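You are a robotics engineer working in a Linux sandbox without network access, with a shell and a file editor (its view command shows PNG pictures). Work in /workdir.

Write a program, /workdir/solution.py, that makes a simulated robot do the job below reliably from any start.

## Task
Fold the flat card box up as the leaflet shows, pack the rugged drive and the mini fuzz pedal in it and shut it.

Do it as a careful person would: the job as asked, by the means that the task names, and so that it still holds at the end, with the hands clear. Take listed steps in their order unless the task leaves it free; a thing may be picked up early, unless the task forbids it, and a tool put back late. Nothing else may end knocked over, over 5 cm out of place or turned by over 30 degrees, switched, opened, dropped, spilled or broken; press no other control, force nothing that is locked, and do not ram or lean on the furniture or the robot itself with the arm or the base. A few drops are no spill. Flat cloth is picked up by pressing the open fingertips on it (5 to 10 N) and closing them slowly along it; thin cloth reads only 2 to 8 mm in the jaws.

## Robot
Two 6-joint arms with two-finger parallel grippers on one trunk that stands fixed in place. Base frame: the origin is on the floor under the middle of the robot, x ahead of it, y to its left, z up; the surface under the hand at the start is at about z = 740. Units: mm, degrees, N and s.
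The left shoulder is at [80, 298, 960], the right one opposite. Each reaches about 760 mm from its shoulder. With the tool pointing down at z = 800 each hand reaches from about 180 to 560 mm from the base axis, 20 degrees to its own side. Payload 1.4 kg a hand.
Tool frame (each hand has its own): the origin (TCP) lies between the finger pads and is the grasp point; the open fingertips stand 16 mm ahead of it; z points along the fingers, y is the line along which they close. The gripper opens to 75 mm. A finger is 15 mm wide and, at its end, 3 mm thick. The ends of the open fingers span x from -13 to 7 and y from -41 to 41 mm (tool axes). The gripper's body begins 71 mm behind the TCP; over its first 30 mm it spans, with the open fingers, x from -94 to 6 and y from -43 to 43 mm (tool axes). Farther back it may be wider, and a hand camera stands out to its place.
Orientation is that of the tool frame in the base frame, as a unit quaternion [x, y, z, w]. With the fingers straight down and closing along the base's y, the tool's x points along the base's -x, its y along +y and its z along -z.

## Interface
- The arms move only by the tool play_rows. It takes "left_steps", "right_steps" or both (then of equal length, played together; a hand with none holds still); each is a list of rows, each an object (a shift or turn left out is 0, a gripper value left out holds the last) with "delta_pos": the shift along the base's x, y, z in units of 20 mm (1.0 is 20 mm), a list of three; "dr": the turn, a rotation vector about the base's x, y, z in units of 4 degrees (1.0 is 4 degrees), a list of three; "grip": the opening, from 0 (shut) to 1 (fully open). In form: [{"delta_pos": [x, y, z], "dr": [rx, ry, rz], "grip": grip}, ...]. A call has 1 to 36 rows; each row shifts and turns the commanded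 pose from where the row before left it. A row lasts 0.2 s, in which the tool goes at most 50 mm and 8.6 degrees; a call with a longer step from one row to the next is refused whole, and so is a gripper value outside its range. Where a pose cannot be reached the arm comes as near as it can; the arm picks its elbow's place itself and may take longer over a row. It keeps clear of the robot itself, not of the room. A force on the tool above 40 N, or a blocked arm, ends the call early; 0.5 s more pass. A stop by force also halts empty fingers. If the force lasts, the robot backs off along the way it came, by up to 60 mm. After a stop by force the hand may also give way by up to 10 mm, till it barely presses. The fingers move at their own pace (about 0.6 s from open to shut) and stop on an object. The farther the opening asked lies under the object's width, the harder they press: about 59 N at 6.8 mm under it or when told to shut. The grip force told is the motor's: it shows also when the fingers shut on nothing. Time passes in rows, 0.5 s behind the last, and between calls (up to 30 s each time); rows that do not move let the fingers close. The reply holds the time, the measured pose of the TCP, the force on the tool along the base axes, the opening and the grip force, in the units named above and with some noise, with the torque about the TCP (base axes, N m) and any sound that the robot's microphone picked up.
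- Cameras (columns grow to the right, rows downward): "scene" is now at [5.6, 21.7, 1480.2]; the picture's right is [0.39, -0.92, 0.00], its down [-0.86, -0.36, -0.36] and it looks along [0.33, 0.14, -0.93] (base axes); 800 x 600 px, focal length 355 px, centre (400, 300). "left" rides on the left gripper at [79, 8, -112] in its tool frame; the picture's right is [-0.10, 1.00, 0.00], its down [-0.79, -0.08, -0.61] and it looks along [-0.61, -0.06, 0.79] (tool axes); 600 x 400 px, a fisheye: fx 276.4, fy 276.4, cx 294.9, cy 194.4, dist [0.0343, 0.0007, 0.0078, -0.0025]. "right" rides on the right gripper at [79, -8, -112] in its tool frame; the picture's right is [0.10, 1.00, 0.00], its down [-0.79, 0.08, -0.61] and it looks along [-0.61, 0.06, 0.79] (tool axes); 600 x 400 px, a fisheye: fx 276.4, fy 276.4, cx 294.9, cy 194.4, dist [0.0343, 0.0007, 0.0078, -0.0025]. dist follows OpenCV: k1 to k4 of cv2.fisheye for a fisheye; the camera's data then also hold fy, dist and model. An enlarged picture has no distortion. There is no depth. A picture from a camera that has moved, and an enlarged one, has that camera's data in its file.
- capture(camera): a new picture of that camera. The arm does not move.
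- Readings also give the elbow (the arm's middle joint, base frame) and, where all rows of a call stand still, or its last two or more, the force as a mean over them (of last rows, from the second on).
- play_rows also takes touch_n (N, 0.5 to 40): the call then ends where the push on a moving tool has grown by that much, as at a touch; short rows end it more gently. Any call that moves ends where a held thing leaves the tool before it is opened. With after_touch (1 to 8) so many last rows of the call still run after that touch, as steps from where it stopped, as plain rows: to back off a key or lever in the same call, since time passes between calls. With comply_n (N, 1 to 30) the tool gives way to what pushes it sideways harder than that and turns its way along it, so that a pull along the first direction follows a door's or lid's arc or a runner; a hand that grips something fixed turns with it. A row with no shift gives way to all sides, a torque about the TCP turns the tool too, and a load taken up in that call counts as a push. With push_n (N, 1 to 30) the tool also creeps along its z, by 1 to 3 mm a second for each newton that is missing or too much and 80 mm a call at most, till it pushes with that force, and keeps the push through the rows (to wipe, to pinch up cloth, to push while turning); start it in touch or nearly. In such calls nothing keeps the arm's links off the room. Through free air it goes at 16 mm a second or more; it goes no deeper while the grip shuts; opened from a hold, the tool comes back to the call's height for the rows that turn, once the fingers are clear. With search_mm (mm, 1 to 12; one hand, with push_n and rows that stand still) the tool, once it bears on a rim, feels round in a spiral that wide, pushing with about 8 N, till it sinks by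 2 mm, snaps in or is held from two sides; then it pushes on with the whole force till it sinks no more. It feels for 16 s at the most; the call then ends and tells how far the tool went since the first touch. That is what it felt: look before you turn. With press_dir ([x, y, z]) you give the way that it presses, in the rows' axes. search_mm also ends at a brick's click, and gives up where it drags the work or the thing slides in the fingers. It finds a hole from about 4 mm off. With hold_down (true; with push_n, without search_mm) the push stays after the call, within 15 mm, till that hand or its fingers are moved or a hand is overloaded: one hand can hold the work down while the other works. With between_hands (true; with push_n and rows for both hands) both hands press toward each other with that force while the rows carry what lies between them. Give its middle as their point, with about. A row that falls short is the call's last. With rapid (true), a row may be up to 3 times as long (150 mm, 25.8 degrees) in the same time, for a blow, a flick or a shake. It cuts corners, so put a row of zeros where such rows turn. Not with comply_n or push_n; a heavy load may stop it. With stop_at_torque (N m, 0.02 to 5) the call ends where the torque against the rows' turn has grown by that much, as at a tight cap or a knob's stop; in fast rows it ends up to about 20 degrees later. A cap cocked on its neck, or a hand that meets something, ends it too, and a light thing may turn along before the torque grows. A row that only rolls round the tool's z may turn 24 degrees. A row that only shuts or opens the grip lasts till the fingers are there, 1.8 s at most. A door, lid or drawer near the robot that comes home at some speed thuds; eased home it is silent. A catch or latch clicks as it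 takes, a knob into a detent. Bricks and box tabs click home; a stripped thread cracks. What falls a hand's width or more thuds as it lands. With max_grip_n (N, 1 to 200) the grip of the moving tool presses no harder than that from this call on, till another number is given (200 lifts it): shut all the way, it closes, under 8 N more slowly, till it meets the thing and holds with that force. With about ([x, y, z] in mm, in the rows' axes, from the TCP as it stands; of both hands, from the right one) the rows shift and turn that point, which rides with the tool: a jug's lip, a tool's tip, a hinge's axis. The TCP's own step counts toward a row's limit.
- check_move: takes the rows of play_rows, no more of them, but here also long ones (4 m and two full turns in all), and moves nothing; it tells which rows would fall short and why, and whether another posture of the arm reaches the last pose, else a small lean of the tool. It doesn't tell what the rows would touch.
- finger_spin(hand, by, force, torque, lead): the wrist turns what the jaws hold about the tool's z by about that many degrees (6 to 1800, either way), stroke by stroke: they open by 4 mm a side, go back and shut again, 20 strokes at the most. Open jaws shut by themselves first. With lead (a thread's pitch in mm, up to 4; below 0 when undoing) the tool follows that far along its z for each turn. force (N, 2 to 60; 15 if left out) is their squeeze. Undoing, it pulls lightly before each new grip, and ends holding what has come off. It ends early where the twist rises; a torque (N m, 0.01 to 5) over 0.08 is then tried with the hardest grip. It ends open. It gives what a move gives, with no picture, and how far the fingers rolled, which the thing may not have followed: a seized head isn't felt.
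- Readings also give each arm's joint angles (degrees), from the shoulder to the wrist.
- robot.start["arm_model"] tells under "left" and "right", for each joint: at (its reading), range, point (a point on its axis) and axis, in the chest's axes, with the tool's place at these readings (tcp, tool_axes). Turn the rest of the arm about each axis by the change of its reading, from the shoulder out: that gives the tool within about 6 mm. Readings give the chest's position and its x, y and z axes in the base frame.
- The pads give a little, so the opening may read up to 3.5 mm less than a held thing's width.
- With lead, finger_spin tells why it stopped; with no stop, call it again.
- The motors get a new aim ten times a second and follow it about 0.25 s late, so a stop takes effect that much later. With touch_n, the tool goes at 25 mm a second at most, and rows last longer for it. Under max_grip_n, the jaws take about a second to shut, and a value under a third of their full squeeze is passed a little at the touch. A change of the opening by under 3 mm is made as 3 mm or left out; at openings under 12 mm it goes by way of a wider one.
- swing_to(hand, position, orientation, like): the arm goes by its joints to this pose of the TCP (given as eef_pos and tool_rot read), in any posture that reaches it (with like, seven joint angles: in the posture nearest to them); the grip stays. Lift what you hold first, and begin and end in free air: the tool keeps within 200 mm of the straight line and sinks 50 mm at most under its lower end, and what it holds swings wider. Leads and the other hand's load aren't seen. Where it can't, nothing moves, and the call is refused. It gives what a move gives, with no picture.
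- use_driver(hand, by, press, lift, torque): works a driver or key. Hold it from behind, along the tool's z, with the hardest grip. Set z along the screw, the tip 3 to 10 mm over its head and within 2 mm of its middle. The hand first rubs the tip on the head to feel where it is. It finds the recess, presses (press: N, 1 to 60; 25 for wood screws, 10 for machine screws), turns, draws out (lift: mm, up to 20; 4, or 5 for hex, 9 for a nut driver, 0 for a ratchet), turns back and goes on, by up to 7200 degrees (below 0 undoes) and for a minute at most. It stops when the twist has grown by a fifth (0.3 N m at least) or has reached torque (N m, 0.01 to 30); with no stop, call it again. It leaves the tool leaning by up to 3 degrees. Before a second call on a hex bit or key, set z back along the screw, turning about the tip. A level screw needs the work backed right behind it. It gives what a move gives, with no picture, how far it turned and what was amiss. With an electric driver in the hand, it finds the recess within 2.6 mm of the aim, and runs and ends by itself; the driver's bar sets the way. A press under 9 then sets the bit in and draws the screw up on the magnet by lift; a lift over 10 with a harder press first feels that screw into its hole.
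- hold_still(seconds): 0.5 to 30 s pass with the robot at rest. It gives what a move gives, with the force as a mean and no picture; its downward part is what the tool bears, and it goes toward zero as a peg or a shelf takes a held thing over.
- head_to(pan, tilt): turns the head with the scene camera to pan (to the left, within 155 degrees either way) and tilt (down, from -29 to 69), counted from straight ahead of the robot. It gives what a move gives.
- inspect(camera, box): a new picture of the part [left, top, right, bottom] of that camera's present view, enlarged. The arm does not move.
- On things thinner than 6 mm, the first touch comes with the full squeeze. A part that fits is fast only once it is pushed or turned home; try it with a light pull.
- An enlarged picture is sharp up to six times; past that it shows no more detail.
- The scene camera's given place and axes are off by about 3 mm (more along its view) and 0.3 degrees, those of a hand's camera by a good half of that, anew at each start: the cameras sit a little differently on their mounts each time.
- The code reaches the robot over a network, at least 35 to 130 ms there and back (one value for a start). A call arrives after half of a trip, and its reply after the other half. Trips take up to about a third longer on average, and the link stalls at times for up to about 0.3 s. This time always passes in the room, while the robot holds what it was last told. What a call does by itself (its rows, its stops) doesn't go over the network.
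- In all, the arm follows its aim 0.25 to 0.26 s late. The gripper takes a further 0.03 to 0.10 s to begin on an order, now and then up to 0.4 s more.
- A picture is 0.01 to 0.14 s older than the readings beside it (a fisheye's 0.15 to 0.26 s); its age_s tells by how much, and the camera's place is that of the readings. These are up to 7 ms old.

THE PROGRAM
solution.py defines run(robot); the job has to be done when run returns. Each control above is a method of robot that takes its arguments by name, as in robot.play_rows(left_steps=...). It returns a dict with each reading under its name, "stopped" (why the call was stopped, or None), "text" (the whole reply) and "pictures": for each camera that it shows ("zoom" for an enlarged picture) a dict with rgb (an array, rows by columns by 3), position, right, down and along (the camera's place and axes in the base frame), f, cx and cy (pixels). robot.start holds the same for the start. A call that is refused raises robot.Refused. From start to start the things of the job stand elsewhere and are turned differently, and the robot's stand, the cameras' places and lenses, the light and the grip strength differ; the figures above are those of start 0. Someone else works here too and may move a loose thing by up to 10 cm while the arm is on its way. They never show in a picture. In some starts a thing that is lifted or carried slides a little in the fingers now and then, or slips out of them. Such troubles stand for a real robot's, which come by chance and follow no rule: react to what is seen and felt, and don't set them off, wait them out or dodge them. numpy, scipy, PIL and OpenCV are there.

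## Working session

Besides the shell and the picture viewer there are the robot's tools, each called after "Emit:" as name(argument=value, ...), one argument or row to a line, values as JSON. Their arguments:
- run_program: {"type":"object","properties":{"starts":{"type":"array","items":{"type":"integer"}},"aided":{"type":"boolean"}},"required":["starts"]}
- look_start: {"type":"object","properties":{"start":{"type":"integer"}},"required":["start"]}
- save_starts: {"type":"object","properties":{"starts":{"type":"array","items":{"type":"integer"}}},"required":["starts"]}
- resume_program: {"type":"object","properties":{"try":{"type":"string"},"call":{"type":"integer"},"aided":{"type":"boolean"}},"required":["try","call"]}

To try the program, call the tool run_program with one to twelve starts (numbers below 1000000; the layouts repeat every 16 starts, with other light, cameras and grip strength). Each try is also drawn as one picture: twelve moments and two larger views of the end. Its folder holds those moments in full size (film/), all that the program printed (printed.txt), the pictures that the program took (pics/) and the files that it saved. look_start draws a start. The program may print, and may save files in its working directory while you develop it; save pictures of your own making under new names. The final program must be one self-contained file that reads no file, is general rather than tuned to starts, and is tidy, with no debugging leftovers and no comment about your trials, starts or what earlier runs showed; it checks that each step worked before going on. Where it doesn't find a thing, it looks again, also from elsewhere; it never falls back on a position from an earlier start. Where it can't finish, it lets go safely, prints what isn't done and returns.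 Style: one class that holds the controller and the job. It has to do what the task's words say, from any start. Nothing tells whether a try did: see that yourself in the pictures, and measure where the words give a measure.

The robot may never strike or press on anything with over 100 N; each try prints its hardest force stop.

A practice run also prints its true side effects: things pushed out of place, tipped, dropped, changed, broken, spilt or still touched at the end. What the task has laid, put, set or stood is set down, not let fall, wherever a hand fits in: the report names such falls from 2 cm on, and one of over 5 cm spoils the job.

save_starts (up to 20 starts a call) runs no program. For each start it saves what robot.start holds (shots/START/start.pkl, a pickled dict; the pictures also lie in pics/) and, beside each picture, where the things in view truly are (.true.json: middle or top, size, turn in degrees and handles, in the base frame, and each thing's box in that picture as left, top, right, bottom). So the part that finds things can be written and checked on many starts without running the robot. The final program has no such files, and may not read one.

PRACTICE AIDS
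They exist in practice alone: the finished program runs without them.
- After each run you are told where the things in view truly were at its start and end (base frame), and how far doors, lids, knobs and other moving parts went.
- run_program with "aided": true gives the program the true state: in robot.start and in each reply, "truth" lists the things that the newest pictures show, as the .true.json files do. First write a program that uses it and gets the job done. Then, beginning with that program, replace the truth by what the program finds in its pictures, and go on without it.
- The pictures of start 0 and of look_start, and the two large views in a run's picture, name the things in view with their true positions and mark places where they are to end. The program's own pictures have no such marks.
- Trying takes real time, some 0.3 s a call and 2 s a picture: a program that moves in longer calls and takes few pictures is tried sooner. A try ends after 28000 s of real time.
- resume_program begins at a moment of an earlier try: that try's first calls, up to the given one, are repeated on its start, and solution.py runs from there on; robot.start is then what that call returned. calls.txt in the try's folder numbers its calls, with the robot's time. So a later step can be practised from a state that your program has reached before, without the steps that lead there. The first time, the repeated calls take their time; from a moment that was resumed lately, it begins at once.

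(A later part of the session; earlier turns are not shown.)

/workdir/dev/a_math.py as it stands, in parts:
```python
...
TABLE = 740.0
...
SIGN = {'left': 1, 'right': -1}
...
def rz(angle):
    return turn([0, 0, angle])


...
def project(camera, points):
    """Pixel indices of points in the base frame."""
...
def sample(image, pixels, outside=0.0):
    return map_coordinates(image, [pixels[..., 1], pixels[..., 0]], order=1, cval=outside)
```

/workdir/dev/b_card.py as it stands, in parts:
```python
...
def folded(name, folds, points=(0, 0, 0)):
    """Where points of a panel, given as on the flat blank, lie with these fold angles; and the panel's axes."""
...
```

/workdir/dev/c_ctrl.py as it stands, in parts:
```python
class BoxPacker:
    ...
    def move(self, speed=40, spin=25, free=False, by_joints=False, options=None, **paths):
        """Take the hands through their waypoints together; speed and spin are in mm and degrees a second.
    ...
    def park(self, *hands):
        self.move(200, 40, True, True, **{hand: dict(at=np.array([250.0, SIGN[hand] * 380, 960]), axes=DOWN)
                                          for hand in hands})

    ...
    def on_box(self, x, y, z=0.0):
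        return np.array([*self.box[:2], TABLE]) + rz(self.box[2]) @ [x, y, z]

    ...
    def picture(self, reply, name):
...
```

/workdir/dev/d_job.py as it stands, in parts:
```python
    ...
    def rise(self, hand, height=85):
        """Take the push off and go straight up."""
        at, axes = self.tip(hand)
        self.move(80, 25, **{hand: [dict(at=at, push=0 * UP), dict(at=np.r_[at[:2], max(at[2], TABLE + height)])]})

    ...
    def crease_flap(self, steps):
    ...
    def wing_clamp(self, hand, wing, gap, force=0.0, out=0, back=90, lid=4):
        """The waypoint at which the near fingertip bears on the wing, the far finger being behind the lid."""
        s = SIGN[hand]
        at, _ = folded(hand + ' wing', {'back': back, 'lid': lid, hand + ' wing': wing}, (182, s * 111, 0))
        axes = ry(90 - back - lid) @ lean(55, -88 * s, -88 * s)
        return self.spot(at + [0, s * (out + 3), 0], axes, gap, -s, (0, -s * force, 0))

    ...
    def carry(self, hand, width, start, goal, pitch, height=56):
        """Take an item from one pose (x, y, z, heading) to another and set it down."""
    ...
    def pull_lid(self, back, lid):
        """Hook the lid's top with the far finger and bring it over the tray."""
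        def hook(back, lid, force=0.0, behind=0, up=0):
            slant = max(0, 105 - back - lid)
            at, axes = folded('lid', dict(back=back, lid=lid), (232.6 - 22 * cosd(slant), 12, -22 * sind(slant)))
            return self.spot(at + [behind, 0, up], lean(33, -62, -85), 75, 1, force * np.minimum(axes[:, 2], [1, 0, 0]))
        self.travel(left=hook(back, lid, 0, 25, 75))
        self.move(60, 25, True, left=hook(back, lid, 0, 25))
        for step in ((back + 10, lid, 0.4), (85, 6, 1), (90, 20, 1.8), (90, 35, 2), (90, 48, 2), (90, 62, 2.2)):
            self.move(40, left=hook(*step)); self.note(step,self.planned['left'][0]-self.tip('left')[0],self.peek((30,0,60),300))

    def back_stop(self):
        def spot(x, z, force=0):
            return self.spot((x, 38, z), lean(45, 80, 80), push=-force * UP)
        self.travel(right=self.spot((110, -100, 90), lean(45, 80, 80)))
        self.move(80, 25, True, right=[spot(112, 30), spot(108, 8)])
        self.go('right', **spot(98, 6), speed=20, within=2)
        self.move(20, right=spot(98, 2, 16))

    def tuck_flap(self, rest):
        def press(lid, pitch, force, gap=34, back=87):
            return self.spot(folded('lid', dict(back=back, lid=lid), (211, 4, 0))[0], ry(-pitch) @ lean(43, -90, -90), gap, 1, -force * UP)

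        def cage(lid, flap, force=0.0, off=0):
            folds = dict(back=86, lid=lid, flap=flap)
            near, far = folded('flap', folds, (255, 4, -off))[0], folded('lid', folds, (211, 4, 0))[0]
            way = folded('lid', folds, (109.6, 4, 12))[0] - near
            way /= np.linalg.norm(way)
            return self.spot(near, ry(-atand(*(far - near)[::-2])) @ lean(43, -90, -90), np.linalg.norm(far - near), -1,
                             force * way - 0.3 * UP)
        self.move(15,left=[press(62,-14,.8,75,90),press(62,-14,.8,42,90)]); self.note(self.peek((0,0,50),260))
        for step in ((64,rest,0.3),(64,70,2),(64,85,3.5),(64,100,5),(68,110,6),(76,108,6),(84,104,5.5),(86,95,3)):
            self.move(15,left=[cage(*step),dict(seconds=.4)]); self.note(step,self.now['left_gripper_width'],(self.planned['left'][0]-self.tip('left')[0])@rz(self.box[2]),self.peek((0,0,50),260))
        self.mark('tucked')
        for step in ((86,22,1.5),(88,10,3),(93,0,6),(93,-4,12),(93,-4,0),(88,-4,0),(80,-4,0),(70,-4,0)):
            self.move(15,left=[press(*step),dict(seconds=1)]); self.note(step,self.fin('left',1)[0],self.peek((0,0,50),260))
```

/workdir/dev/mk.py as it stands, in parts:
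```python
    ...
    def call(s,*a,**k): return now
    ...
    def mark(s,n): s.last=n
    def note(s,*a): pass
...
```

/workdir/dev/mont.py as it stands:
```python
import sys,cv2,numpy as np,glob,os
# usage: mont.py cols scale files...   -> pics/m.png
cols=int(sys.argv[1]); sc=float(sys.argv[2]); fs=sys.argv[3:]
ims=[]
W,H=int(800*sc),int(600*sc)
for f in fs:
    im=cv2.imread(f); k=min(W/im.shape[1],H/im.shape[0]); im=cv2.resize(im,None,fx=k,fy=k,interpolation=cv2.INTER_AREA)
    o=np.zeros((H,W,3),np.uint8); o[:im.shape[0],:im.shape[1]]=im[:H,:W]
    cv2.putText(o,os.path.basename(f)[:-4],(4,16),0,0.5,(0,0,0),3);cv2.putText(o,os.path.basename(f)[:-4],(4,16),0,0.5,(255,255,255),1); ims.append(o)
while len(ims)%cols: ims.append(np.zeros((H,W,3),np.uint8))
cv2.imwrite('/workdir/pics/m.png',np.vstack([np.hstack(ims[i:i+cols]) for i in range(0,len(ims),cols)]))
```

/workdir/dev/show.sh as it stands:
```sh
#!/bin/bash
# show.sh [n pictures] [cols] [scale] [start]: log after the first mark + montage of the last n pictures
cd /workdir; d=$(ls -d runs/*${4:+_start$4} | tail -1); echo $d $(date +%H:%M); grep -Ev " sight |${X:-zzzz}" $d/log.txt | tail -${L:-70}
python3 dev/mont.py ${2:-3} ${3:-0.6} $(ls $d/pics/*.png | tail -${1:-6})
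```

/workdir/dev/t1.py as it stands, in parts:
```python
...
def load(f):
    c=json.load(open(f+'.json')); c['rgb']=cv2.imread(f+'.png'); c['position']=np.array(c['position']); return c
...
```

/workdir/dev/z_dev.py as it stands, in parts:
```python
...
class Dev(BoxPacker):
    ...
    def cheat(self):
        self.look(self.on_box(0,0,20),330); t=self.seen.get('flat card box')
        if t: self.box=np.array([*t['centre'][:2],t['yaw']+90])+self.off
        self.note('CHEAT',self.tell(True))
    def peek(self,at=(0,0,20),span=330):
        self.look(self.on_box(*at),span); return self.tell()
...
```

Emit:
resume_program(
  try="078_start13",
  call=437,
  aided=true,
)

```text
start 13: the program ran to its end; ended at 831 s after 38 calls; force stops 0; side effects: post box lid is still touched; picture: runs/080_start13/film.png
truly, at the start (base frame, mm): flat card box middle [332.0, 72.0, 741.0], turned -71.0 degrees; rugged drive middle [481.0, -154.0, 749.0], turned -56.0 degrees; flat card box inside top [333.0, 72.0, 743.0], turned -71.0 degrees; mini fuzz pedal middle [343.0, -172.0, 756.0], turned 107.0 degrees; flat card box left side middle [296.0, 179.0, 741.0], turned to 0.0 degrees (shut 90.0, open 0.0); flat card box back wall middle [415.0, 100.0, 741.0], turned to -0.0 degrees (shut 90.0, open 0.0); flat card box front wall middle [248.0, 43.0, 741.0], turned to -0.0 degrees (shut 90.0, open 0.0); flat card box left back ear middle [379.0, 207.0, 741.0], turned to 0.0 degrees (shut 90.0, open 0.0); flat card box left front ear middle [210.0, 150.0, 741.0], turned to -0.0 degrees (shut 90.0, open 0.0); flat card box wall top middle [225.0, 35.0, 741.0], turned to -0.0 degrees (shut 90.0, open 0.0); flat card box inner wall middle [202.0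, 27.0, 741.0], turned to -0.0 degrees (shut 90.0, open 0.0); flat card box right side middle [368.0, -36.0, 741.0], turned to 0.0 degrees (shut 90.0, open 0.0); flat card box lid middle [494.0, 126.0, 741.0], turned to -0.0 degrees (shut 90.0, open 0.0); flat card box right back ear middle [451.0, -7.0, 741.0], turned to 0.0 degrees (shut 90.0, open 0.0); flat card box right front ear middle [283.0, -64.0, 741.0], turned to 0.0 degrees (shut 90.0, open 0.0); flat card box left lid wing middle [464.0, 225.0, 741.0], turned to 0.0 degrees (shut 90.0, open 0.0)
truly, at the end (base frame, mm): flat card box middle [345.0, 35.0, 741.0], turned -62.0 degrees; rugged drive middle [332.0, 64.0, 752.0], turned -63.0 degrees; mini fuzz pedal middle [364.0, 5.0, 759.0], turned 117.0 degrees; flat card box back wall middle [408.0, 68.0, 763.0], turned to 78.7 degrees (shut 90.0, open 0.0); flat card box lid flap middle [312.0, 17.0, 864.0], turned to 30.1 degrees (shut 90.0, open 0.0); flat card box left back ear middle [370.0, 124.0, 763.0], turned to 88.5 degrees (shut 90.0, open 0.0); flat card box lid middle [369.0, 47.0, 823.0], turned to 62.2 degrees (shut 90.0, open 0.0); flat card box right back ear middle [433.0, 4.0, 763.0], turned to 88.6 degrees (shut 90.0, open 0.0); flat card box left lid wing middle [320.0, 115.0, 812.0], turned to 103.1 degrees (shut 90.0, open 0.0); flat card box left side middle [302.0, 116.0, 763.0], turned to 88.8 degrees (shut 90.0, open 0.0); flat card box wall top middle [289.0, 5.0, 785.0], turned to 80.3 degrees (shut 90.0, open 0.0); flat card box inner wall middle [292.0, 7.0, 765.0], turned to 98.6 degrees (shut 90.0, open 0.0); flat card box left front ear middle [259.0, 62.0, 764.0], turned to 89.5 degrees (shut 90.0, open 0.0); flat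 card box front wall middle [286.0, 3.0, 763.0], turned to 89.4 degrees (shut 90.0, open 0.0); flat card box right lid wing middle [398.0, -33.0, 812.0], turned to 98.2 degrees (shut 90.0, open 0.0); flat card box right side middle [388.0, -47.0, 763.0], turned to 88.8 degrees (shut 90.0, open 0.0)
truly, parts that move: flat card box left side turns from 90 (shut) to 0 (open) degrees: 0 at the start, 0 to 88.9 on the way, 88.8 at the end; flat card box back wall turns from 90 (shut) to 0 (open) degrees: -0 at the start, -0 to 90.7 on the way, 78.7 at the end; flat card box front wall turns from 90 (shut) to 0 (open) degrees: -0 at the start, -0 to 89.4 on the way, 89.4 at the end; flat card box left back ear turns from 90 (shut) to 0 (open) degrees: 0 at the start, 0 to 92.4 on the way, 88.5 at the end; flat card box left front ear turns from 90 (shut) to 0 (open) degrees: -0 at the start, -0 to 89.5 on the way, 89.5 at the end; flat card box wall top turns from 90 (shut) to 0 (open) degrees: -0 at the start, -0 to 80.3 on the way, 80.3 at the end; flat card box inner wall turns from 90 (shut) to 0 (open) degrees: -0 at the start, -0 to 98.7 on the way, 98.6 at the end; flat card box right side turns from 90 (shut) to 0 (open) degrees: 0 at the start, 0 to 88.9 on the way, 88.8 at the end
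```

```bash
cd /workdir && dev/show.sh 20 5 0.4
```

```text
runs/080_start13 07:50
439 L=66 box=[345, 48, 741],25,t0
441 (64, 52, 0.3) 41.6 [ 0.9 -1.1  1.1] L=64
443 (64, 70, 2) 38.6 [-3.6 -4.2  2.4] B=87 L=74
445 (64, 85, 3.5) 35.6 [-4.  -4.7  1.9] B=85 lb=89 L=79 rb=89 box=[346, 48, 741],25,t0
447 (64, 100, 5) 30.7 [-15.2 -10.2   1.9] B=86 L=78
449 (68, 110, 6) 27.7 [-21.2 -16.4   0.8] B=89 lb=90 rb=90 box=[346, 49, 741],25,t0
451 (76, 108, 6) 27.7 [-22.5 -15.3  -3.5] B=90 L=84 fl=47
453 (84, 104, 5.5) 30.0 [-25.9 -12.5 -16.4] L=86 fl=31 box=[348, 48, 741],25,t0
455 (86, 95, 3) 32.7 [-25.5  -3.2 -21.3] B=91 fl=28 box=[349, 39, 741],26,t0
455 === MARK tucked t 789.1 F [-2.0, 3.4, -1.3] [5.7, 2.2, 14.5]
457 (86, 22, 1.5) [-20.6  -8.2  75.5] fl=32 box=[345, 34, 741],28,t0
459 (88, 10, 3) [-24.8  -7.   67.9] fl=30
461 (93, 0, 6) [-25.6  -8.5  58.1] L=87 fl=17
463 (93, -4, 12) [-25.8  -6.1  53.4] B=90 fl=12
465 (93, -4, 0) [-25.   -9.3  56.7] B=91 fl=13
467 (88, -4, 0) [-27.5  -2.4  60.2] L=85 fl=28
469 (80, -4, 0) [-27.1   0.8  71.1] B=89 L=82 box=[345, 35, 741],28,t0
471 (70, -4, 0) [-21.9   2.7  86.6] B=85 L=78 fl=29
473 CHEAT B=79 F=89 I=99 lb=89 lf=90 lw=103 ls=89 L=62 fl=30 rb=89 rw=98 rs=89 T=80 box=[345, 35, 741],28,t0
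475 CHEAT B=79 F=89 I=99 lb=88 lf=90 lw=103 ls=89 L=62 fl=30 rb=89 rw=98 rs=89 T=80 box=[345, 35, 741],28,t0
475 === MARK end t 831.2 F [-0.8, -1.3, -4.9] [3.0, 1.3, 15.9]
```

```bash
cd /workdir && grep -A9 "MARK flap" runs/072*/log.txt | head -12; head -9 runs/073*/log.txt; python3 - <<'E'
s=open('dev/d_job.py').read()
s=s.replace("(85, 6, 1), (90, 20, 1.8), (90, 35, 2), (90, 48, 2), (90, 62, 2.2))","(85, 6, 0.6), (90, 20, 0.8), (90, 35, 0.9), (90, 48, 1), (90, 62, 1))")
s=s.replace("self.move(15,left=[press(62,-14,.8,75,90),press(62,-14,.8,42,90)])","self.move(15,left=[press(62,rest/2-38,.8,75,90),press(62,rest/2-38,.8,40,90)])")
s=s.replace("((64,rest,0.3),(64,70,2),(64,85,3.5),(64,100,5),(68,110,6),(76,108,6),(84,104,5.5),(86,95,3))","((64,rest,0.3),(62,rest+5,2.5),(62,90,4),(64,100,5),(68,108,5.5),(76,106,5.5),(84,102,5),(86,95,2))")
open('dev/d_job.py','w').write(s)
E
cat > dev/e12.py <<'E'
def experiment(d):
    global VERBOSE
    VERBOSE=False
    d.crease_flap(((55,44,0.5),(75,42,2.5),(95,38,4),(115,32,4.5),(130,24,4.5),(150,16,3)))
    d.park('right'); d.note(d.peek((60,0,80),300))
    d.move(30,left=[d.wing_clamp('left',*s,80,0) for s in ((170,0,0,0),(150,30,0,0),(110,50,0,0),(90,50,0,30))])
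    d.park('left'); d.note(d.peek((100,0,100),250)); d.cheat(); d.mark('open')
    for w,y,c,yaw in ((54,33,[481,-154],-56),(40,-36,[343,-172],107)):
        d.carry('right',w,[*c,TABLE,(yaw+180)%180-90],[*d.on_box(2,y,3),d.box[2]],12)
    d.park('right'); d.cheat(); d.mark('packed')
    d.pull_lid(46,5); d.cheat(); d.mark('over')
    d.back_stop(); d.cheat(); d.mark('stop')
    d.tuck_flap(d.truth['flat card box lid flap']['now']); d.rise('left',150); d.cheat(); d.call('hold_still',seconds=20); d.cheat()
E
python3 dev/mk.py dev/e12.py 072 flap
```

```text
375 === MARK flap t 668.4 F [-0.9, -0.9, 1.9] [5.7, 6.4, -1.1]
375 EXC [('experiment', 1011), ('crease_flap', 812), ('move', 970), ('move', 337)] RuntimeError('the right hand does not reach [457.  62. 967.] [nan nan nan nan nan nan]')
375 === MARK end t 668.4 F [-0.9, -0.9, 1.9] [5.7, 6.4, -1.1]
382 (55, 44, 0.5) 43.9 0.1 [array([-3.3, -3.7,  0.6]), array([ 4.3,  2. , -2.3])] B=77 L=11 fl=67 box=[379, 67, 741],8,t0
384 (75, 42, 2.5) 41.2 0.0 [array([-3.3, -3.8,  0.7]), array([4.2, 2.3, 3. ])] fl=87 box=[379, 67, 741],9,t0
386 (95, 38, 4) 38.0 0.0 [array([-3.3, -3.8,  0.7]), array([2.2, 2.3, 3.3])] L=12 fl=101
388 (115, 32, 4.5) 32.3 2.5 [array([-3.3, -3.8,  0.9]), array([ 1.2,  2.4, -1.7])] B=76 fl=106 box=[379, 66, 741],9,t0
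390 (130, 24, 4.5) 24.8 3.2 [array([-3. , -3.8,  0.9]), array([-2.4,  2.2, -6.6])] L=13 fl=111 box=[378, 67, 741],8,t0
392 (150, 16, 3) 17.2 5.5 [array([-2.9, -3.8,  0.9]), array([ -3.1,   1.7, -11. ])] fl=120
394 (170, 0, 1) 5.0 54.7 [array([-2.9, -3.7,  1.2]), array([ -7.6,   1.7, -15.2])] B=74 L=15 fl=156 box=[377, 69, 741],7,t0
398 B=75 L=14 fl=92 box=[378, 68, 741],8,t0
401 lw=104 box=[368, 57, 741],18,t0
resume call 375
```

Emit:
resume_program(
  try="072_start13",
  call=375,
  aided=true,
)

```text
start 13: the program ran to its end; ended at 858 s after 120 calls; force stops 0; side effects: none; picture: runs/081_start13/film.png
truly, at the start (base frame, mm): flat card box middle [332.0, 72.0, 741.0], turned -71.0 degrees; rugged drive middle [481.0, -154.0, 749.0], turned -56.0 degrees; flat card box inside top [333.0, 72.0, 743.0], turned -71.0 degrees; mini fuzz pedal middle [343.0, -172.0, 756.0], turned 107.0 degrees; flat card box left side middle [296.0, 179.0, 741.0], turned to 0.0 degrees (shut 90.0, open 0.0); flat card box back wall middle [415.0, 100.0, 741.0], turned to -0.0 degrees (shut 90.0, open 0.0); flat card box front wall middle [248.0, 43.0, 741.0], turned to -0.0 degrees (shut 90.0, open 0.0); flat card box left back ear middle [379.0, 207.0, 741.0], turned to 0.0 degrees (shut 90.0, open 0.0); flat card box left front ear middle [210.0, 150.0, 741.0], turned to -0.0 degrees (shut 90.0, open 0.0); flat card box wall top middle [225.0, 35.0, 741.0], turned to -0.0 degrees (shut 90.0, open 0.0); flat card box inner wall middle [202.0, 27.0, 741.0], turned to -0.0 degrees (shut 90.0, open 0.0); flat card box right side middle [368.0, -36.0, 741.0], turned to 0.0 degrees (shut 90.0, open 0.0); flat card box lid middle [494.0, 126.0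, 741.0], turned to -0.0 degrees (shut 90.0, open 0.0); flat card box right back ear middle [451.0, -7.0, 741.0], turned to 0.0 degrees (shut 90.0, open 0.0); flat card box right front ear middle [283.0, -64.0, 741.0], turned to 0.0 degrees (shut 90.0, open 0.0); flat card box left lid wing middle [464.0, 225.0, 741.0], turned to 0.0 degrees (shut 90.0, open 0.0)
truly, at the end (base frame, mm): flat card box middle [356.0, 46.0, 741.0], turned -68.0 degrees; rugged drive middle [345.0, 76.0, 752.0], turned -68.0 degrees; flat card box inside top [357.0, 47.0, 743.0], turned -68.0 degrees; mini fuzz pedal middle [371.0, 14.0, 759.0], turned 111.0 degrees; flat card box back wall middle [418.0, 71.0, 763.0], turned to 87.5 degrees (shut 90.0, open 0.0); flat card box left back ear middle [389.0, 132.0, 763.0], turned to 91.6 degrees (shut 90.0, open 0.0); flat card box right back ear middle [439.0, 7.0, 763.0], turned to 91.7 degrees (shut 90.0, open 0.0); flat card box lid middle [362.0, 49.0, 781.0], turned to 95.5 degrees (shut 90.0, open 0.0); flat card box left lid wing middle [330.0, 126.0, 765.0], turned to 103.1 degrees (shut 90.0, open 0.0); flat card box left side middle [322.0, 132.0, 763.0], turned to 89.8 degrees (shut 90.0, open 0.0); flat card box wall top middle [297.0, 23.0, 785.0], turned to 80.5 degrees (shut 90.0, open 0.0); flat card box inner wall middle [300.0, 24.0, 764.0], turned to 98.4 degrees (shut 90.0, open 0.0); flat card box right lid wing middle [391.0, -30.0, 765.0], turned to 101.0 degrees (shut 90.0, open 0.0); flat card box front wall middle [294.0, 22.0, 763.0], turned to 89.4 degrees (shut 90.0, open 0.0); flat card box lid flap middle [304.0, 26.0, 761.0], turned to 84.1 degrees (shut 90.0, open 0.0); flat card box right side middle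 [390.0, -39.0, 763.0], turned to 89.8 degrees (shut 90.0, open 0.0)
truly, parts that move: flat card box left side turns from 90 (shut) to 0 (open) degrees: 0 at the start, 0 to 89.8 on the way, 89.8 at the end; flat card box back wall turns from 90 (shut) to 0 (open) degrees: -0 at the start, -0 to 90.7 on the way, 87.5 at the end; flat card box front wall turns from 90 (shut) to 0 (open) degrees: -0 at the start, -0 to 89.4 on the way, 89.4 at the end; flat card box left back ear turns from 90 (shut) to 0 (open) degrees: 0 at the start, 0 to 92.4 on the way, 91.6 at the end; flat card box left front ear turns from 90 (shut) to 0 (open) degrees: -0 at the start, -0 to 89.6 on the way, 89.5 at the end; flat card box wall top turns from 90 (shut) to 0 (open) degrees: -0 at the start, -0 to 80.5 on the way, 80.5 at the end; flat card box inner wall turns from 90 (shut) to 0 (open) degrees: -0 at the start, -0 to 98.7 on the way, 98.4 at the end; flat card box right side turns from 90 (shut) to 0 (open) degrees: 0 at the start, 0 to 89.8 on the way, 89.8 at the end
```

```bash
cd /workdir && X='grip|over |low|down' dev/show.sh 20 5 0.4
```

```text
runs/081_start13 07:54
382 (55, 44, 0.5) 44.2 0.4 [array([-3.3, -3.7,  0.6]), array([ 4.3,  1.6, -2.3])] B=77 L=11 fl=67 box=[379, 67, 741],8,t0
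384 (75, 42, 2.5) 41.2 0.1 [array([-3.2, -3.8,  0.7]), array([3.6, 2.2, 2.5])] fl=86 box=[379, 67, 741],9,t0
386 (95, 38, 4) 38.0 0.0 [array([-3.3, -3.8,  0.7]), array([1.2, 2.4, 3.7])] L=12 fl=102
388 (115, 32, 4.5) 32.3 2.6 [array([-3.4, -3.8,  0.8]), array([ 0.5,  2.7, -0.3])] B=76 fl=108 box=[379, 66, 741],9,t0
390 (130, 24, 4.5) 24.4 3.3 [array([-3.1, -3.8,  0.9]), array([-3.2,  2.5, -5.2])] fl=115 box=[378, 67, 741],8,t0
391 STOPPED stopped in row 4 (right hand): the held thing left the tool; the commanded pose is now the measured one
392 (150, 16, 3) 16.8 1.6 [array([-3. , -3.4,  0.6]), array([ -5.7,   1.5, -10.9])] L=13 fl=131
396 L=12 fl=74 box=[378, 67, 741],9,t0
399 lw=104 box=[367, 50, 741],19,t0
400 CHEAT lb=92 lf=90 lw=104 ls=89 box=[367, 50, 741],19,t0
400 === MARK open t 706.6 F [5.8, 0.9, 1.5] [1.0, 0.0, 0.8]
415  [(array([ 0.7, 33.7, 12. ]), -71.0), (array([ -95.7, -200.7,   16. ]), 107.0)]
432  [(array([ 0.7, 33.7, 12. ]), -71.0), (array([  0.4, -34. ,  19. ]), 109.0)]
434 CHEAT lb=92 lf=90 lw=104 ls=89 box=[367, 50, 741],19,t0
434 === MARK packed t 767.4 F [-0.1, 0.4, -0.8] [5.0, -0.3, 2.7]
438 (56, 5, 0.4) [-5.9 -2.7 -2.6] B=56
440 (85, 6, 0.6) [-0.2  0.4  1.9] B=85 L=8
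442 (90, 20, 0.8) [-2.7 -1.8  0.5] B=91 lw=103 L=15 box=[359, 47, 741],22,t0
444 (90, 35, 0.9) [-5.7 -1.3 -3. ] L=28
446 (90, 48, 1) [-4.4  0.  -3.5] L=43
448 (90, 62, 1) [-2.9 -0.1 -2.2] L=60
449 CHEAT B=91 F=89 I=99 lf=90 lw=103 ls=89 L=60 fl=74 rf=90 rw=101 rs=89 T=80 box=[359, 47, 741],22,t0
457 CHEAT B=91 F=89 I=99 lb=92 lf=90 lw=103 ls=89 L=60 fl=74 rb=93 rf=90 T=80 box=[359, 47, 741],22,t0
457 === MARK stop t 798.3 F [0.9, -0.6, 0.7] [0.4, -1.3, 19.2]
459 L=65
461 (64, 73.5, 0.3) 37.0 [ 1.2 -1.5  1.8] B=90 L=64 fl=77
463 (62, 78.5, 2.5) 37.0 [-2.9 -1.   1.1] L=62 fl=88
465 (62, 90, 4) 33.3 [-3.9 -3.   1.6] L=63 fl=104
467 (64, 100, 5) 30.7 [-3.2 -3.3  1.4] L=66 fl=116
469 (68, 108, 5.5) 27.7 [-5.5 -4.3  1. ] L=67 fl=128 box=[359, 48, 741],22,t0
471 (76, 106, 5.5) 27.7 [-6.5 -4.9 -0.3] L=74 fl=129
473 (84, 102, 5) 28.4 [-8.5 -5.1 -2.4] L=81 fl=131
475 (86, 95, 2) 31.4 [-8.3 -2.8 -6. ] fl=127
475 === MARK tucked t 814.8 F [-8.1, 5.5, 7.8] [0.2, -0.3, 15.4]
477 (86, 22, 1.5) [-23.2   3.3  64.3] B=89 L=84 fl=105 box=[359, 47, 741],22,t0
479 (88, 10, 3) [-22.3   3.8  58. ] B=87 lb=91 L=90 fl=91 rb=91 box=[357, 47, 741],22,t0
481 (93, 0, 6) [-22.6   4.   48.4] B=88 I=98 lb=92 ls=90 L=95 fl=85 rb=92
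483 (93, -4, 12) [-22.3   6.4  45.1] L=96 fl=84
485 (93, -4, 0) [-21.1   3.2  48.2] 
487 (88, -4, 0) [-29.    4.8  53.3] box=[356, 46, 741],22,t0
489 (80, -4, 0) [-28.5   5.1  66. ] 
491 (70, -4, 0) [-23.    5.3  83. ] 
493 CHEAT B=88 F=89 I=98 lb=92 lf=90 lw=103 ls=90 L=96 fl=84 rb=92 rw=101 T=80 box=[356, 46, 741],22,t0
495 CHEAT B=88 F=89 I=98 lb=92 lw=103 ls=90 L=96 fl=84 rb=92 rw=101 rs=90 T=80 box=[356, 46, 741],22,t0
495 === MARK end t 857.4 F [1.1, -1.4, -4.0] [1.4, 0.0, 14.6]
```

```bash
cd /workdir
cp -r dev /workdir/dev_bak1; ls runs/081*/pics | head -60 | tr '\n' ' '; ls runs/050*/pics/*.png | tail -5; ls runs/057*/pics/*.png | tail -30 | tr '\n' ' '; cat runs/081*/pics/$(ls runs/081*/pics | grep json | tail -1); cat dev/mont.py; cat dev/e8.py; cat dev/t8.py; python3 - <<'E'
import pickle,glob
s=pickle.load(open(glob.glob('runs/081*')[0]+'/shots.pkl','rb')); print(len(s),[x['n'] for x in s]); print(s[0]['truth']['flat card box'])
print(len(glob.glob('runs/081*/pics/*.png')))
E
```

```text
445_zoom.json 445_zoom.png 447_zoom.json 447_zoom.png 449_zoom.json 449_zoom.png 451_zoom.json 451_zoom.png 453_zoom.json 453_zoom.png 455_zoom.json 455_zoom.png 459_zoom.json 459_zoom.png 463_zoom.json 463_zoom.png 464_zoom.json 464_zoom.png 477_zoom.json 477_zoom.png 479_zoom.json 479_zoom.png 495_zoom.json 495_zoom.png 497_zoom.json 497_zoom.png 499_zoom.json 499_zoom.png 503_zoom.json 503_zoom.png 505_zoom.json 505_zoom.png 508_zoom.json 508_zoom.png 510_zoom.json 510_zoom.png 512_zoom.json 512_zoom.png 514_zoom.json 514_zoom.png 515_zoom.json 515_zoom.png 523_zoom.json 523_zoom.png 525_zoom.json 525_zoom.png 527_zoom.json 527_zoom.png 529_zoom.json 529_zoom.png 531_zoom.json 531_zoom.png 533_zoom.json 533_zoom.png 535_zoom.json 535_zoom.png 537_zoom.json 537_zoom.png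 539_zoom.json 539_zoom.png runs/050_start13/pics/144_zoom.png
runs/050_start13/pics/168_zoom.png
runs/050_start13/pics/170_zoom.png
runs/050_start13/pics/189_zoom.png
runs/050_start13/pics/204_zoom.png
runs/057_start13/pics/221_zoom.png runs/057_start13/pics/230_zoom.png runs/057_start13/pics/233_zoom.png runs/057_start13/pics/236_zoom.png runs/057_start13/pics/245_zoom.png runs/057_start13/pics/247_zoom.png runs/057_start13/pics/251_zoom.png runs/057_start13/pics/255_zoom.png runs/057_start13/pics/259_zoom.png runs/057_start13/pics/261_zoom.png runs/057_start13/pics/263_zoom.png runs/057_start13/pics/265_zoom.png runs/057_start13/pics/267_zoom.png runs/057_start13/pics/270_zoom.png runs/057_start13/pics/272_zoom.png runs/057_start13/pics/274_zoom.png runs/057_start13/pics/276_zoom.png runs/057_start13/pics/278_zoom.png runs/057_start13/pics/281_zoom.png runs/057_start13/pics/285_zoom.png runs/057_start13/pics/287_zoom.png runs/057_start13/pics/290_zoom.png runs/057_start13/pics/292_zoom.png runs/057_start13/pics/294_zoom.png runs/057_start13/pics/296_zoom.png runs/057_start13/pics/298_zoom.png runs/057_start13/pics/300_zoom.png runs/057_start13/pics/302_zoom.png runs/057_start13/pics/305_zoom.png {"position": [17.1, 11.0, 1487.3], "right": [0.1727, -0.985, 0.0], "down": [-0.8697, -0.1525, -0.4694], "along": [0.4623, 0.081, -0.883], "f": 1453.9, "cx": 357.6, "cy": 229.4, "age_s": 0.119}import sys,cv2,numpy as np,glob,os
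# usage: mont.py cols scale files...   -> pics/m.png
cols=int(sys.argv[1]); sc=float(sys.argv[2]); fs=sys.argv[3:]
ims=[]
W,H=int(800*sc),int(600*sc)
for f in fs:
    im=cv2.imread(f); k=min(W/im.shape[1],H/im.shape[0]); im=cv2.resize(im,None,fx=k,fy=k,interpolation=cv2.INTER_AREA)
    o=np.zeros((H,W,3),np.uint8); o[:im.shape[0],:im.shape[1]]=im[:H,:W]
    cv2.putText(o,os.path.basename(f)[:-4],(4,16),0,0.5,(0,0,0),3);cv2.putText(o,os.path.basename(f)[:-4],(4,16),0,0.5,(255,255,255),1); ims.append(o)
while len(ims)%cols: ims.append(np.zeros((H,W,3),np.uint8))
cv2.imwrite('/workdir/pics/m.png',np.vstack([np.hstack(ims[i:i+cols]) for i in range(0,len(ims),cols)]))
def experiment(d):
    global VERBOSE
    VERBOSE=False
    t=d.truth['flat card box']; d.box=np.array([*t['centre'][:2],t['yaw']+90])
    d.call('head_to',pan=10,tilt=62); d.park(*HANDS); d.look()
    d.note(d.refine_blank(True),d.box,d.scene_shift)
    for h in HANDS:
        d.calibrate(h); d.note(d.errors[h],d.drag[h]); d.park(h)
    d.note(d.refine_blank(),d.box); t=d.truth['flat card box']; d.off=d.box-np.array([*t['centre'][:2],t['yaw']+90])
    d.mark('cal'); VERBOSE=True
    goal=np.array([385,85,0.])
    for k in range(3):
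        d.drag_blank(goal); d.park(*HANDS); d.look(); t=d.truth['flat card box']; d.box=np.array([*t['centre'][:2],t['yaw']+90])+d.off
        d.note(d.refine_blank(),d.box)
        if np.all(abs(d.box-goal)<[8,8,3]): break
    d.mark('placed')
import pickle,glob
exec(open('/workdir/dev/a_math.py').read())
ims=[]
for s in range(16):
    st=pickle.load(open(f'/workdir/shots/{s}/start.pkl','rb'))
    c=dict(st['pictures']['scene']); c['axes']=np.array([c['right'],c['down'],c['along']]).T; c['position']=np.array(c['position'])
    xs=np.arange(850,100,-3.); ys=np.arange(600,-420,-3.)
    P=np.stack([*np.meshgrid(xs,ys,indexing='ij'),np.full((len(xs),len(ys)),742)],-1)
    px=project(c,P).astype(np.float32); im=cv2.remap(np.ascontiguousarray(c['rgb'][...,::-1]),px[...,0],px[...,1],cv2.INTER_LINEAR)
    for x in range(200,801,100): cv2.line(im,(0,int((850-x)/3)),(999,int((850-x)/3)),(255,255,255) if x==400 else (90,90,90),1)
    for y in range(-400,600,100): cv2.line(im,(int((600-y)/3),0),(int((600-y)/3),999),(255,255,255) if y==0 else (90,90,90),1)
    cv2.putText(im,str(s),(3,20),0,.7,(0,255,255),2); ims.append(im)
cv2.imwrite('/workdir/pics/m.png',np.vstack([np.hstack(ims[i:i+4]) for i in range(0,16,4)]))
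41 [382, 384, 386, 388, 390, 392, 396, 399, 400, 413, 415, 430, 432, 434, 438, 440, 442, 444, 446, 448, 449, 457, 459, 461, 463, 465, 467, 469, 471, 473, 475, 477, 479, 481, 483, 485, 487, 489, 491, 493, 495]
{'name': 'flat card box', 'centre': [379.0, 67.0, 741.0], 'size': [183.0, 133.0, 3.0], 'yaw': -82.0, 'tilt': 0, 'foot_top_z': [740.0, 743.0]}
41
```

```bash
cd /workdir && python3 dev/mont.py 3 0.7 runs/050*/pics/170_zoom.png runs/050*/pics/204_zoom.png runs/057*/pics/281_zoom.png runs/081*/pics/464_zoom.png runs/081*/pics/463_zoom.png runs/081*/pics/499_zoom.png && cp pics/m.png pics/m2.png && python3 dev/t8.py
```

```text
(no output)
```

View /workdir/pics/m2.png

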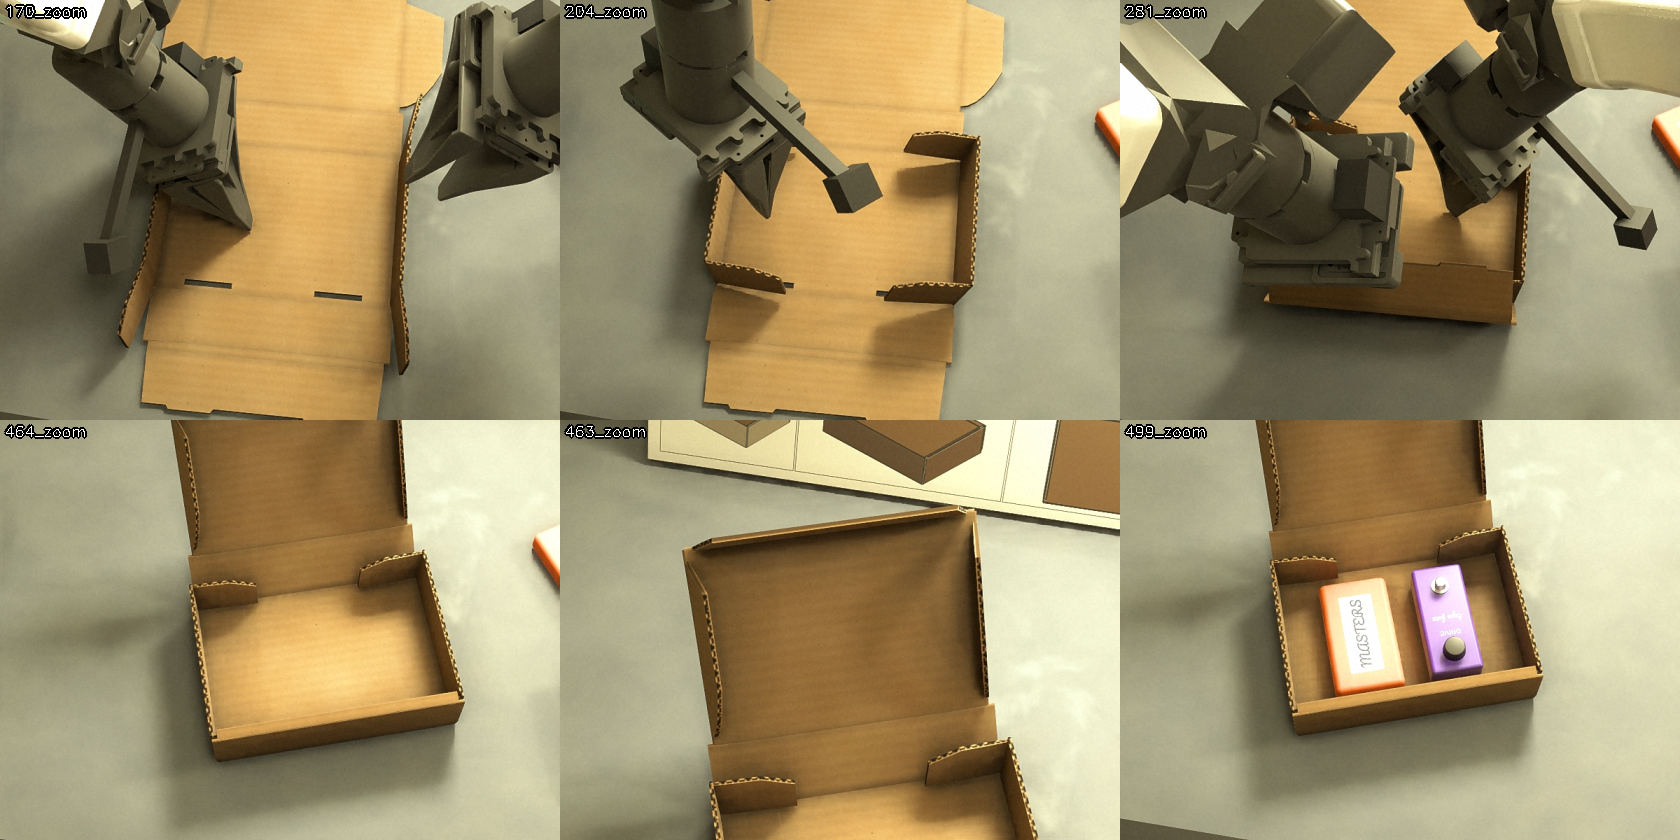

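View /workdir/pics/m.png

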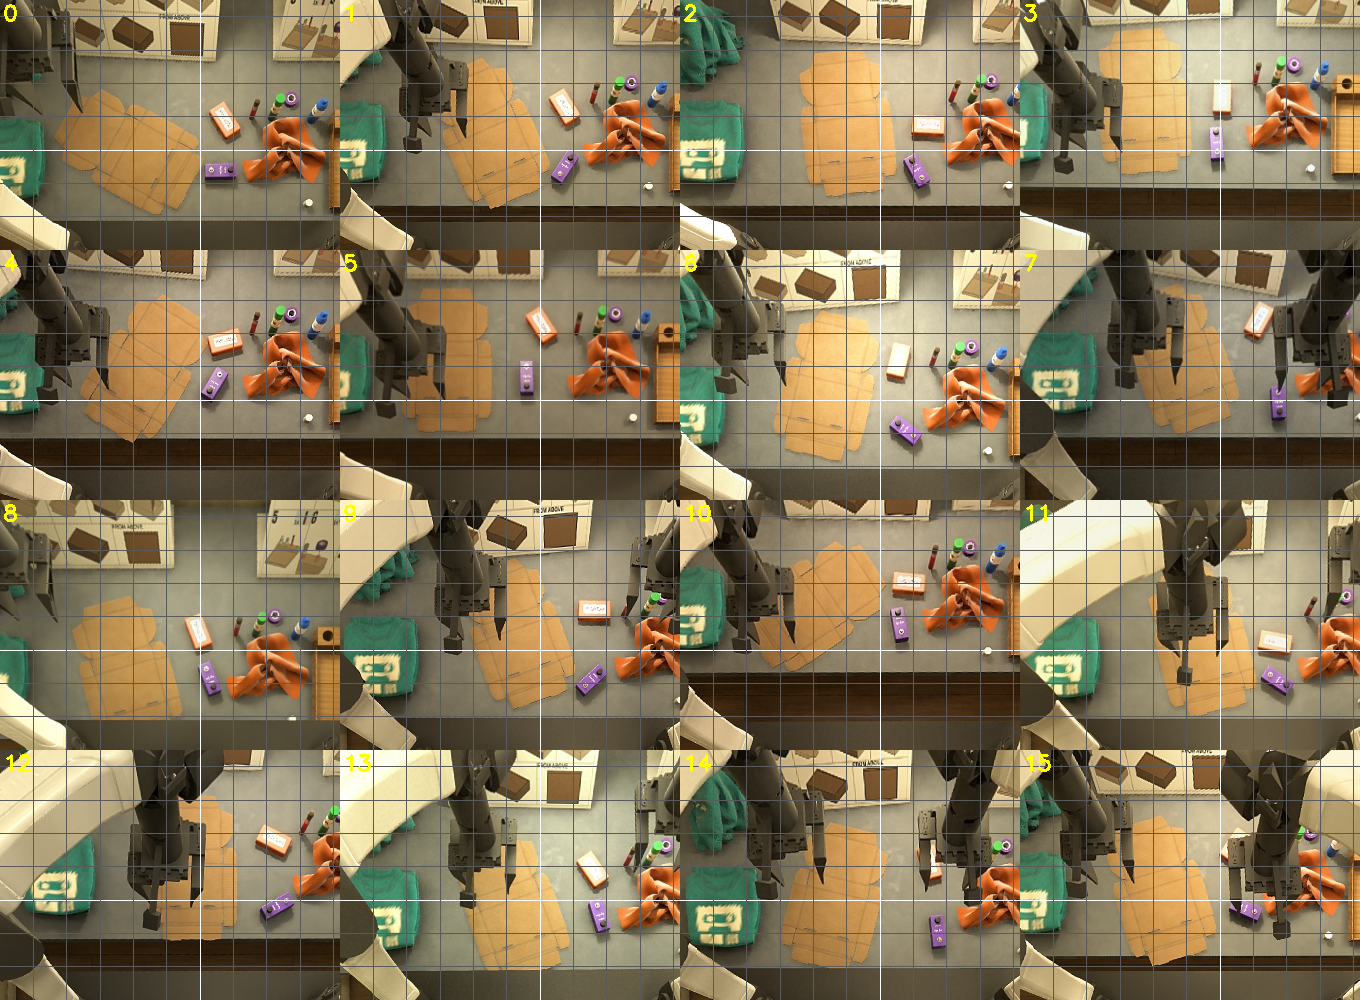

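```bash
cd /workdir && cat > dev/data.py <<'E'
# dataset helper: exec after the sources
import pickle,glob,json,os
from PIL import Image
np.set_printoptions(precision=1, suppress=True, linewidth=220)
NAME={'front wall':'front','wall top':'top','inner wall':'inner','back wall':'back','lid flap':'flap','left lid wing':'left wing','right lid wing':'right wing'}
def load_cam(f):
    c=json.load(open(f[:-3]+'json')); c['rgb']=np.array(Image.open(f).convert('RGB')); return c
def shots(run):
    d=glob.glob(f'/workdir/runs/{run}*')[0]; S=pickle.load(open(d+'/shots.pkl','rb'))
    fs=[f for f in sorted(glob.glob(d+'/pics/*.png'),key=lambda f:int(os.path.basename(f).split('_')[0]))][-len(S):]
    for s,f in zip(S,fs):
        s['file']=f; s['st']=pickle.loads(s['state']); T=s['st']['truth']
        s['folds']={NAME.get(k[14:],k[14:]):t['now'] for k,t in T.items() if 'now' in t and k.startswith('flat card box')}
        t=T['flat card box']; s['box']=np.array([*t['centre'][:2],t['yaw']+90])+s['st'].get('off',0)
    return S
def shot(run,num): return [s for s in shots(run) if os.path.basename(s['file']).startswith(f'{num}_')][0]
E
cat > /tmp/t.py <<'E'
for f in 'a_math b_card c_ctrl data'.split(): exec(open(f'/workdir/dev/{f}.py').read())
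rows=[]
for run,num,names in (('050',204,['right side','right front ear','right back ear','left front ear']),('050',170,['right side','right front ear']),('081',464,['left side','right side','left back ear']),('081',463,['left wing','right wing'])):
    s=shot(run,num); c=BoxPacker.picture(None,{'pictures':{'z':load_cam(s['file'])}},'z'); c['position']=c['position']+s['st']['scene_shift']
    if run=='081': s['folds'].update(back=46,lid=5); s['folds']['right wing']=101
    print(s['box'],s['st']['off'],s['st']['scene_shift'],{k:v for k,v in s['folds'].items() if v})
    for n in names:
        sg=SIGN[n.split()[0]]; x0,y={'side':(-64,135),'front':(-128,133.4),'back':(64,133.4),'wing':(130,122.6)}[n.split()[1]]
        X,Z=np.meshgrid(np.arange(x0,x0+128,.125),np.arange(-4,7,.25)); P=folded(n,s['folds'],np.stack([X,X*0+sg*y,Z],-1))[0]@rz(s['box'][2]).T+[*s['box'][:2],TABLE]
        px=project(c,P).astype(np.float32); im=cv2.remap(c['rgb'][...,::-1].copy(),px[...,0],px[...,1],cv2.INTER_LINEAR); rows.append(im); im[-1]=255
        g=np.log(sample(c['light'],px)+10); per=np.arange(5,12,.05); A=abs((g-gaussian_filter1d(g,40,axis=1))@np.exp(2j*np.pi*X[0][:,None]/per))/g.shape[1]
        i,j=np.unravel_index(A.argmax(),A.shape); print(n,'z',Z[i,0],'period',per[j].round(2),A.max().round(3))
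cv2.imwrite('/workdir/pics/m.png',np.vstack(rows))
E
python3 /tmp/t.py
```

```text
[376.4  84.    4.2] [ 0.4 -1.   0.2] [ 0.   0.  -4.2] {'left side': 84.8, 'left back ear': 92.8, 'left front ear': 83.6, 'right side': 75.8, 'lid': -0.1, 'right back ear': 94.0, 'right front ear': 82.1, 'right wing': 0.1}
right side z 2.0 period 7.65 0.336
right front ear z 1.0 period 7.65 0.109
right back ear z 5.5 period 11.05 0.064
left front ear z 0.25 period 7.55 0.103
[376.4  85.    4.2] [ 0.4 -1.   0.2] [ 0.   0.  -4.2] {'left side': 85.3, 'back': 0.1, 'left back ear': -11.7, 'left front ear': -11.7, 'right side': 84.7, 'lid': -0.1, 'right back ear': -10.2, 'right front ear': -10.2, 'right wing': 0.1}
right side z 1.0 period 7.7 0.276
right front ear z 1.5 period 7.5 0.123
[367.4  49.   19.2] [ 0.4 -1.   0.2] [ 0.   0.  -4.2] {'left side': 88.6, 'back': 46, 'front': 89.4, 'left back ear': 92.3, 'left front ear': 89.5, 'top': 80.2, 'inner': 98.7, 'right side': 88.6, 'lid': 5, 'right back ear': 93.0, 'right front ear': 89.5, 'left wing': 103.5, 'right wing': 101, 'flap': 73.6}
left side z 0.25 period 7.7 0.306
right side z 1.0 period 7.65 0.277
left back ear z 0.5 period 7.65 0.089
[367.4  49.   19.2] [ 0.4 -1.   0.2] [ 0.   0.  -4.2] {'left side': 88.6, 'back': 46, 'front': 89.4, 'left back ear': 92.3, 'left front ear': 89.5, 'top': 80.2, 'inner': 98.7, 'right side': 88.6, 'lid': 5, 'right back ear': 93.0, 'right front ear': 89.5, 'left wing': 103.5, 'right wing': 101, 'flap': 73.6}
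left wing z -0.75 period 7.5 0.199
right wing z 2.25 period 7.75 0.163
```

View /workdir/pics/m.png

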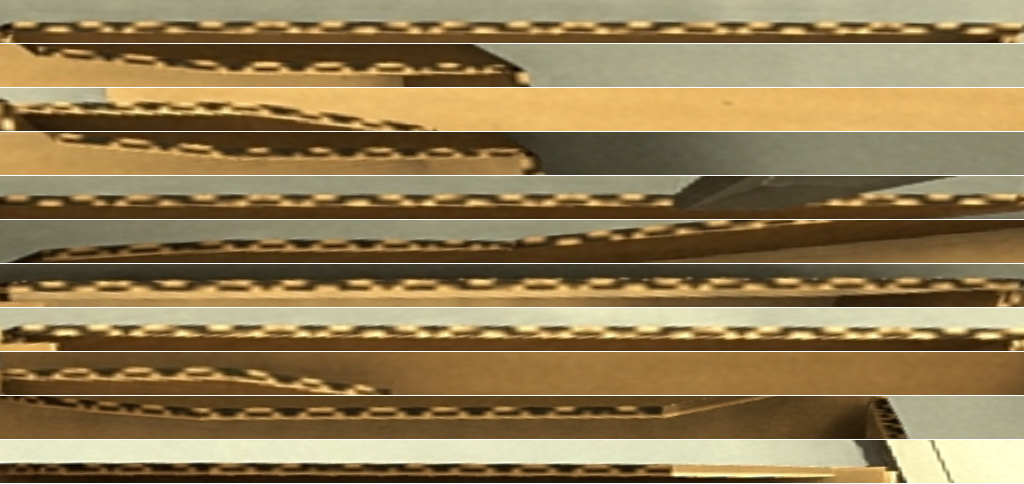

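Emit:
save_starts(
  starts=[16,17,18,19,20,21,22,23,24,25,26,27,28,29,30,31,32,33,34,35],
)

```text
shots/16: start.pkl, pics/000_scene.true.json, pics/000_right.true.json, pics/000_left.true.json
shots/17: start.pkl, pics/000_scene.true.json, pics/000_right.true.json, pics/000_left.true.json
shots/18: start.pkl, pics/000_scene.true.json, pics/000_right.true.json, pics/000_left.true.json
shots/19: start.pkl, pics/000_scene.true.json, pics/000_right.true.json, pics/000_left.true.json
shots/20: start.pkl, pics/000_scene.true.json, pics/000_right.true.json, pics/000_left.true.json
shots/21: start.pkl, pics/000_scene.true.json, pics/000_right.true.json, pics/000_left.true.json
shots/22: start.pkl, pics/000_scene.true.json, pics/000_right.true.json, pics/000_left.true.json
shots/23: start.pkl, pics/000_scene.true.json, pics/000_right.true.json, pics/000_left.true.json
shots/24: start.pkl, pics/000_scene.true.json, pics/000_right.true.json, pics/000_left.true.json
shots/25: start.pkl, pics/000_scene.true.json, pics/000_right.true.json, pics/000_left.true.json
shots/26: start.pkl, pics/000_scene.true.json, pics/000_right.true.json, pics/000_left.true.json
shots/27: start.pkl, pics/000_scene.true.json, pics/000_right.true.json, pics/000_left.true.json
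shots/28: start.pkl, pics/000_scene.true.json, pics/000_right.true.json, pics/000_left.true.json
shots/29: start.pkl, pics/000_scene.true.json, pics/000_right.true.json, pics/000_left.true.json
shots/30: start.pkl, pics/000_scene.true.json, pics/000_right.true.json, pics/000_left.true.json
shots/31: start.pkl, pics/000_scene.true.json, pics/000_right.true.json, pics/000_left.true.json
shots/32: start.pkl, pics/000_scene.true.json, pics/000_right.true.json, pics/000_left.true.json
shots/33: start.pkl, pics/000_scene.true.json, pics/000_right.true.json, pics/000_left.true.json
shots/34: start.pkl, pics/000_scene.true.json, pics/000_right.true.json, pics/000_left.true.json
shots/35: start.pkl, pics/000_scene.true.json, pics/000_right.true.json, pics/000_left.true.json
```

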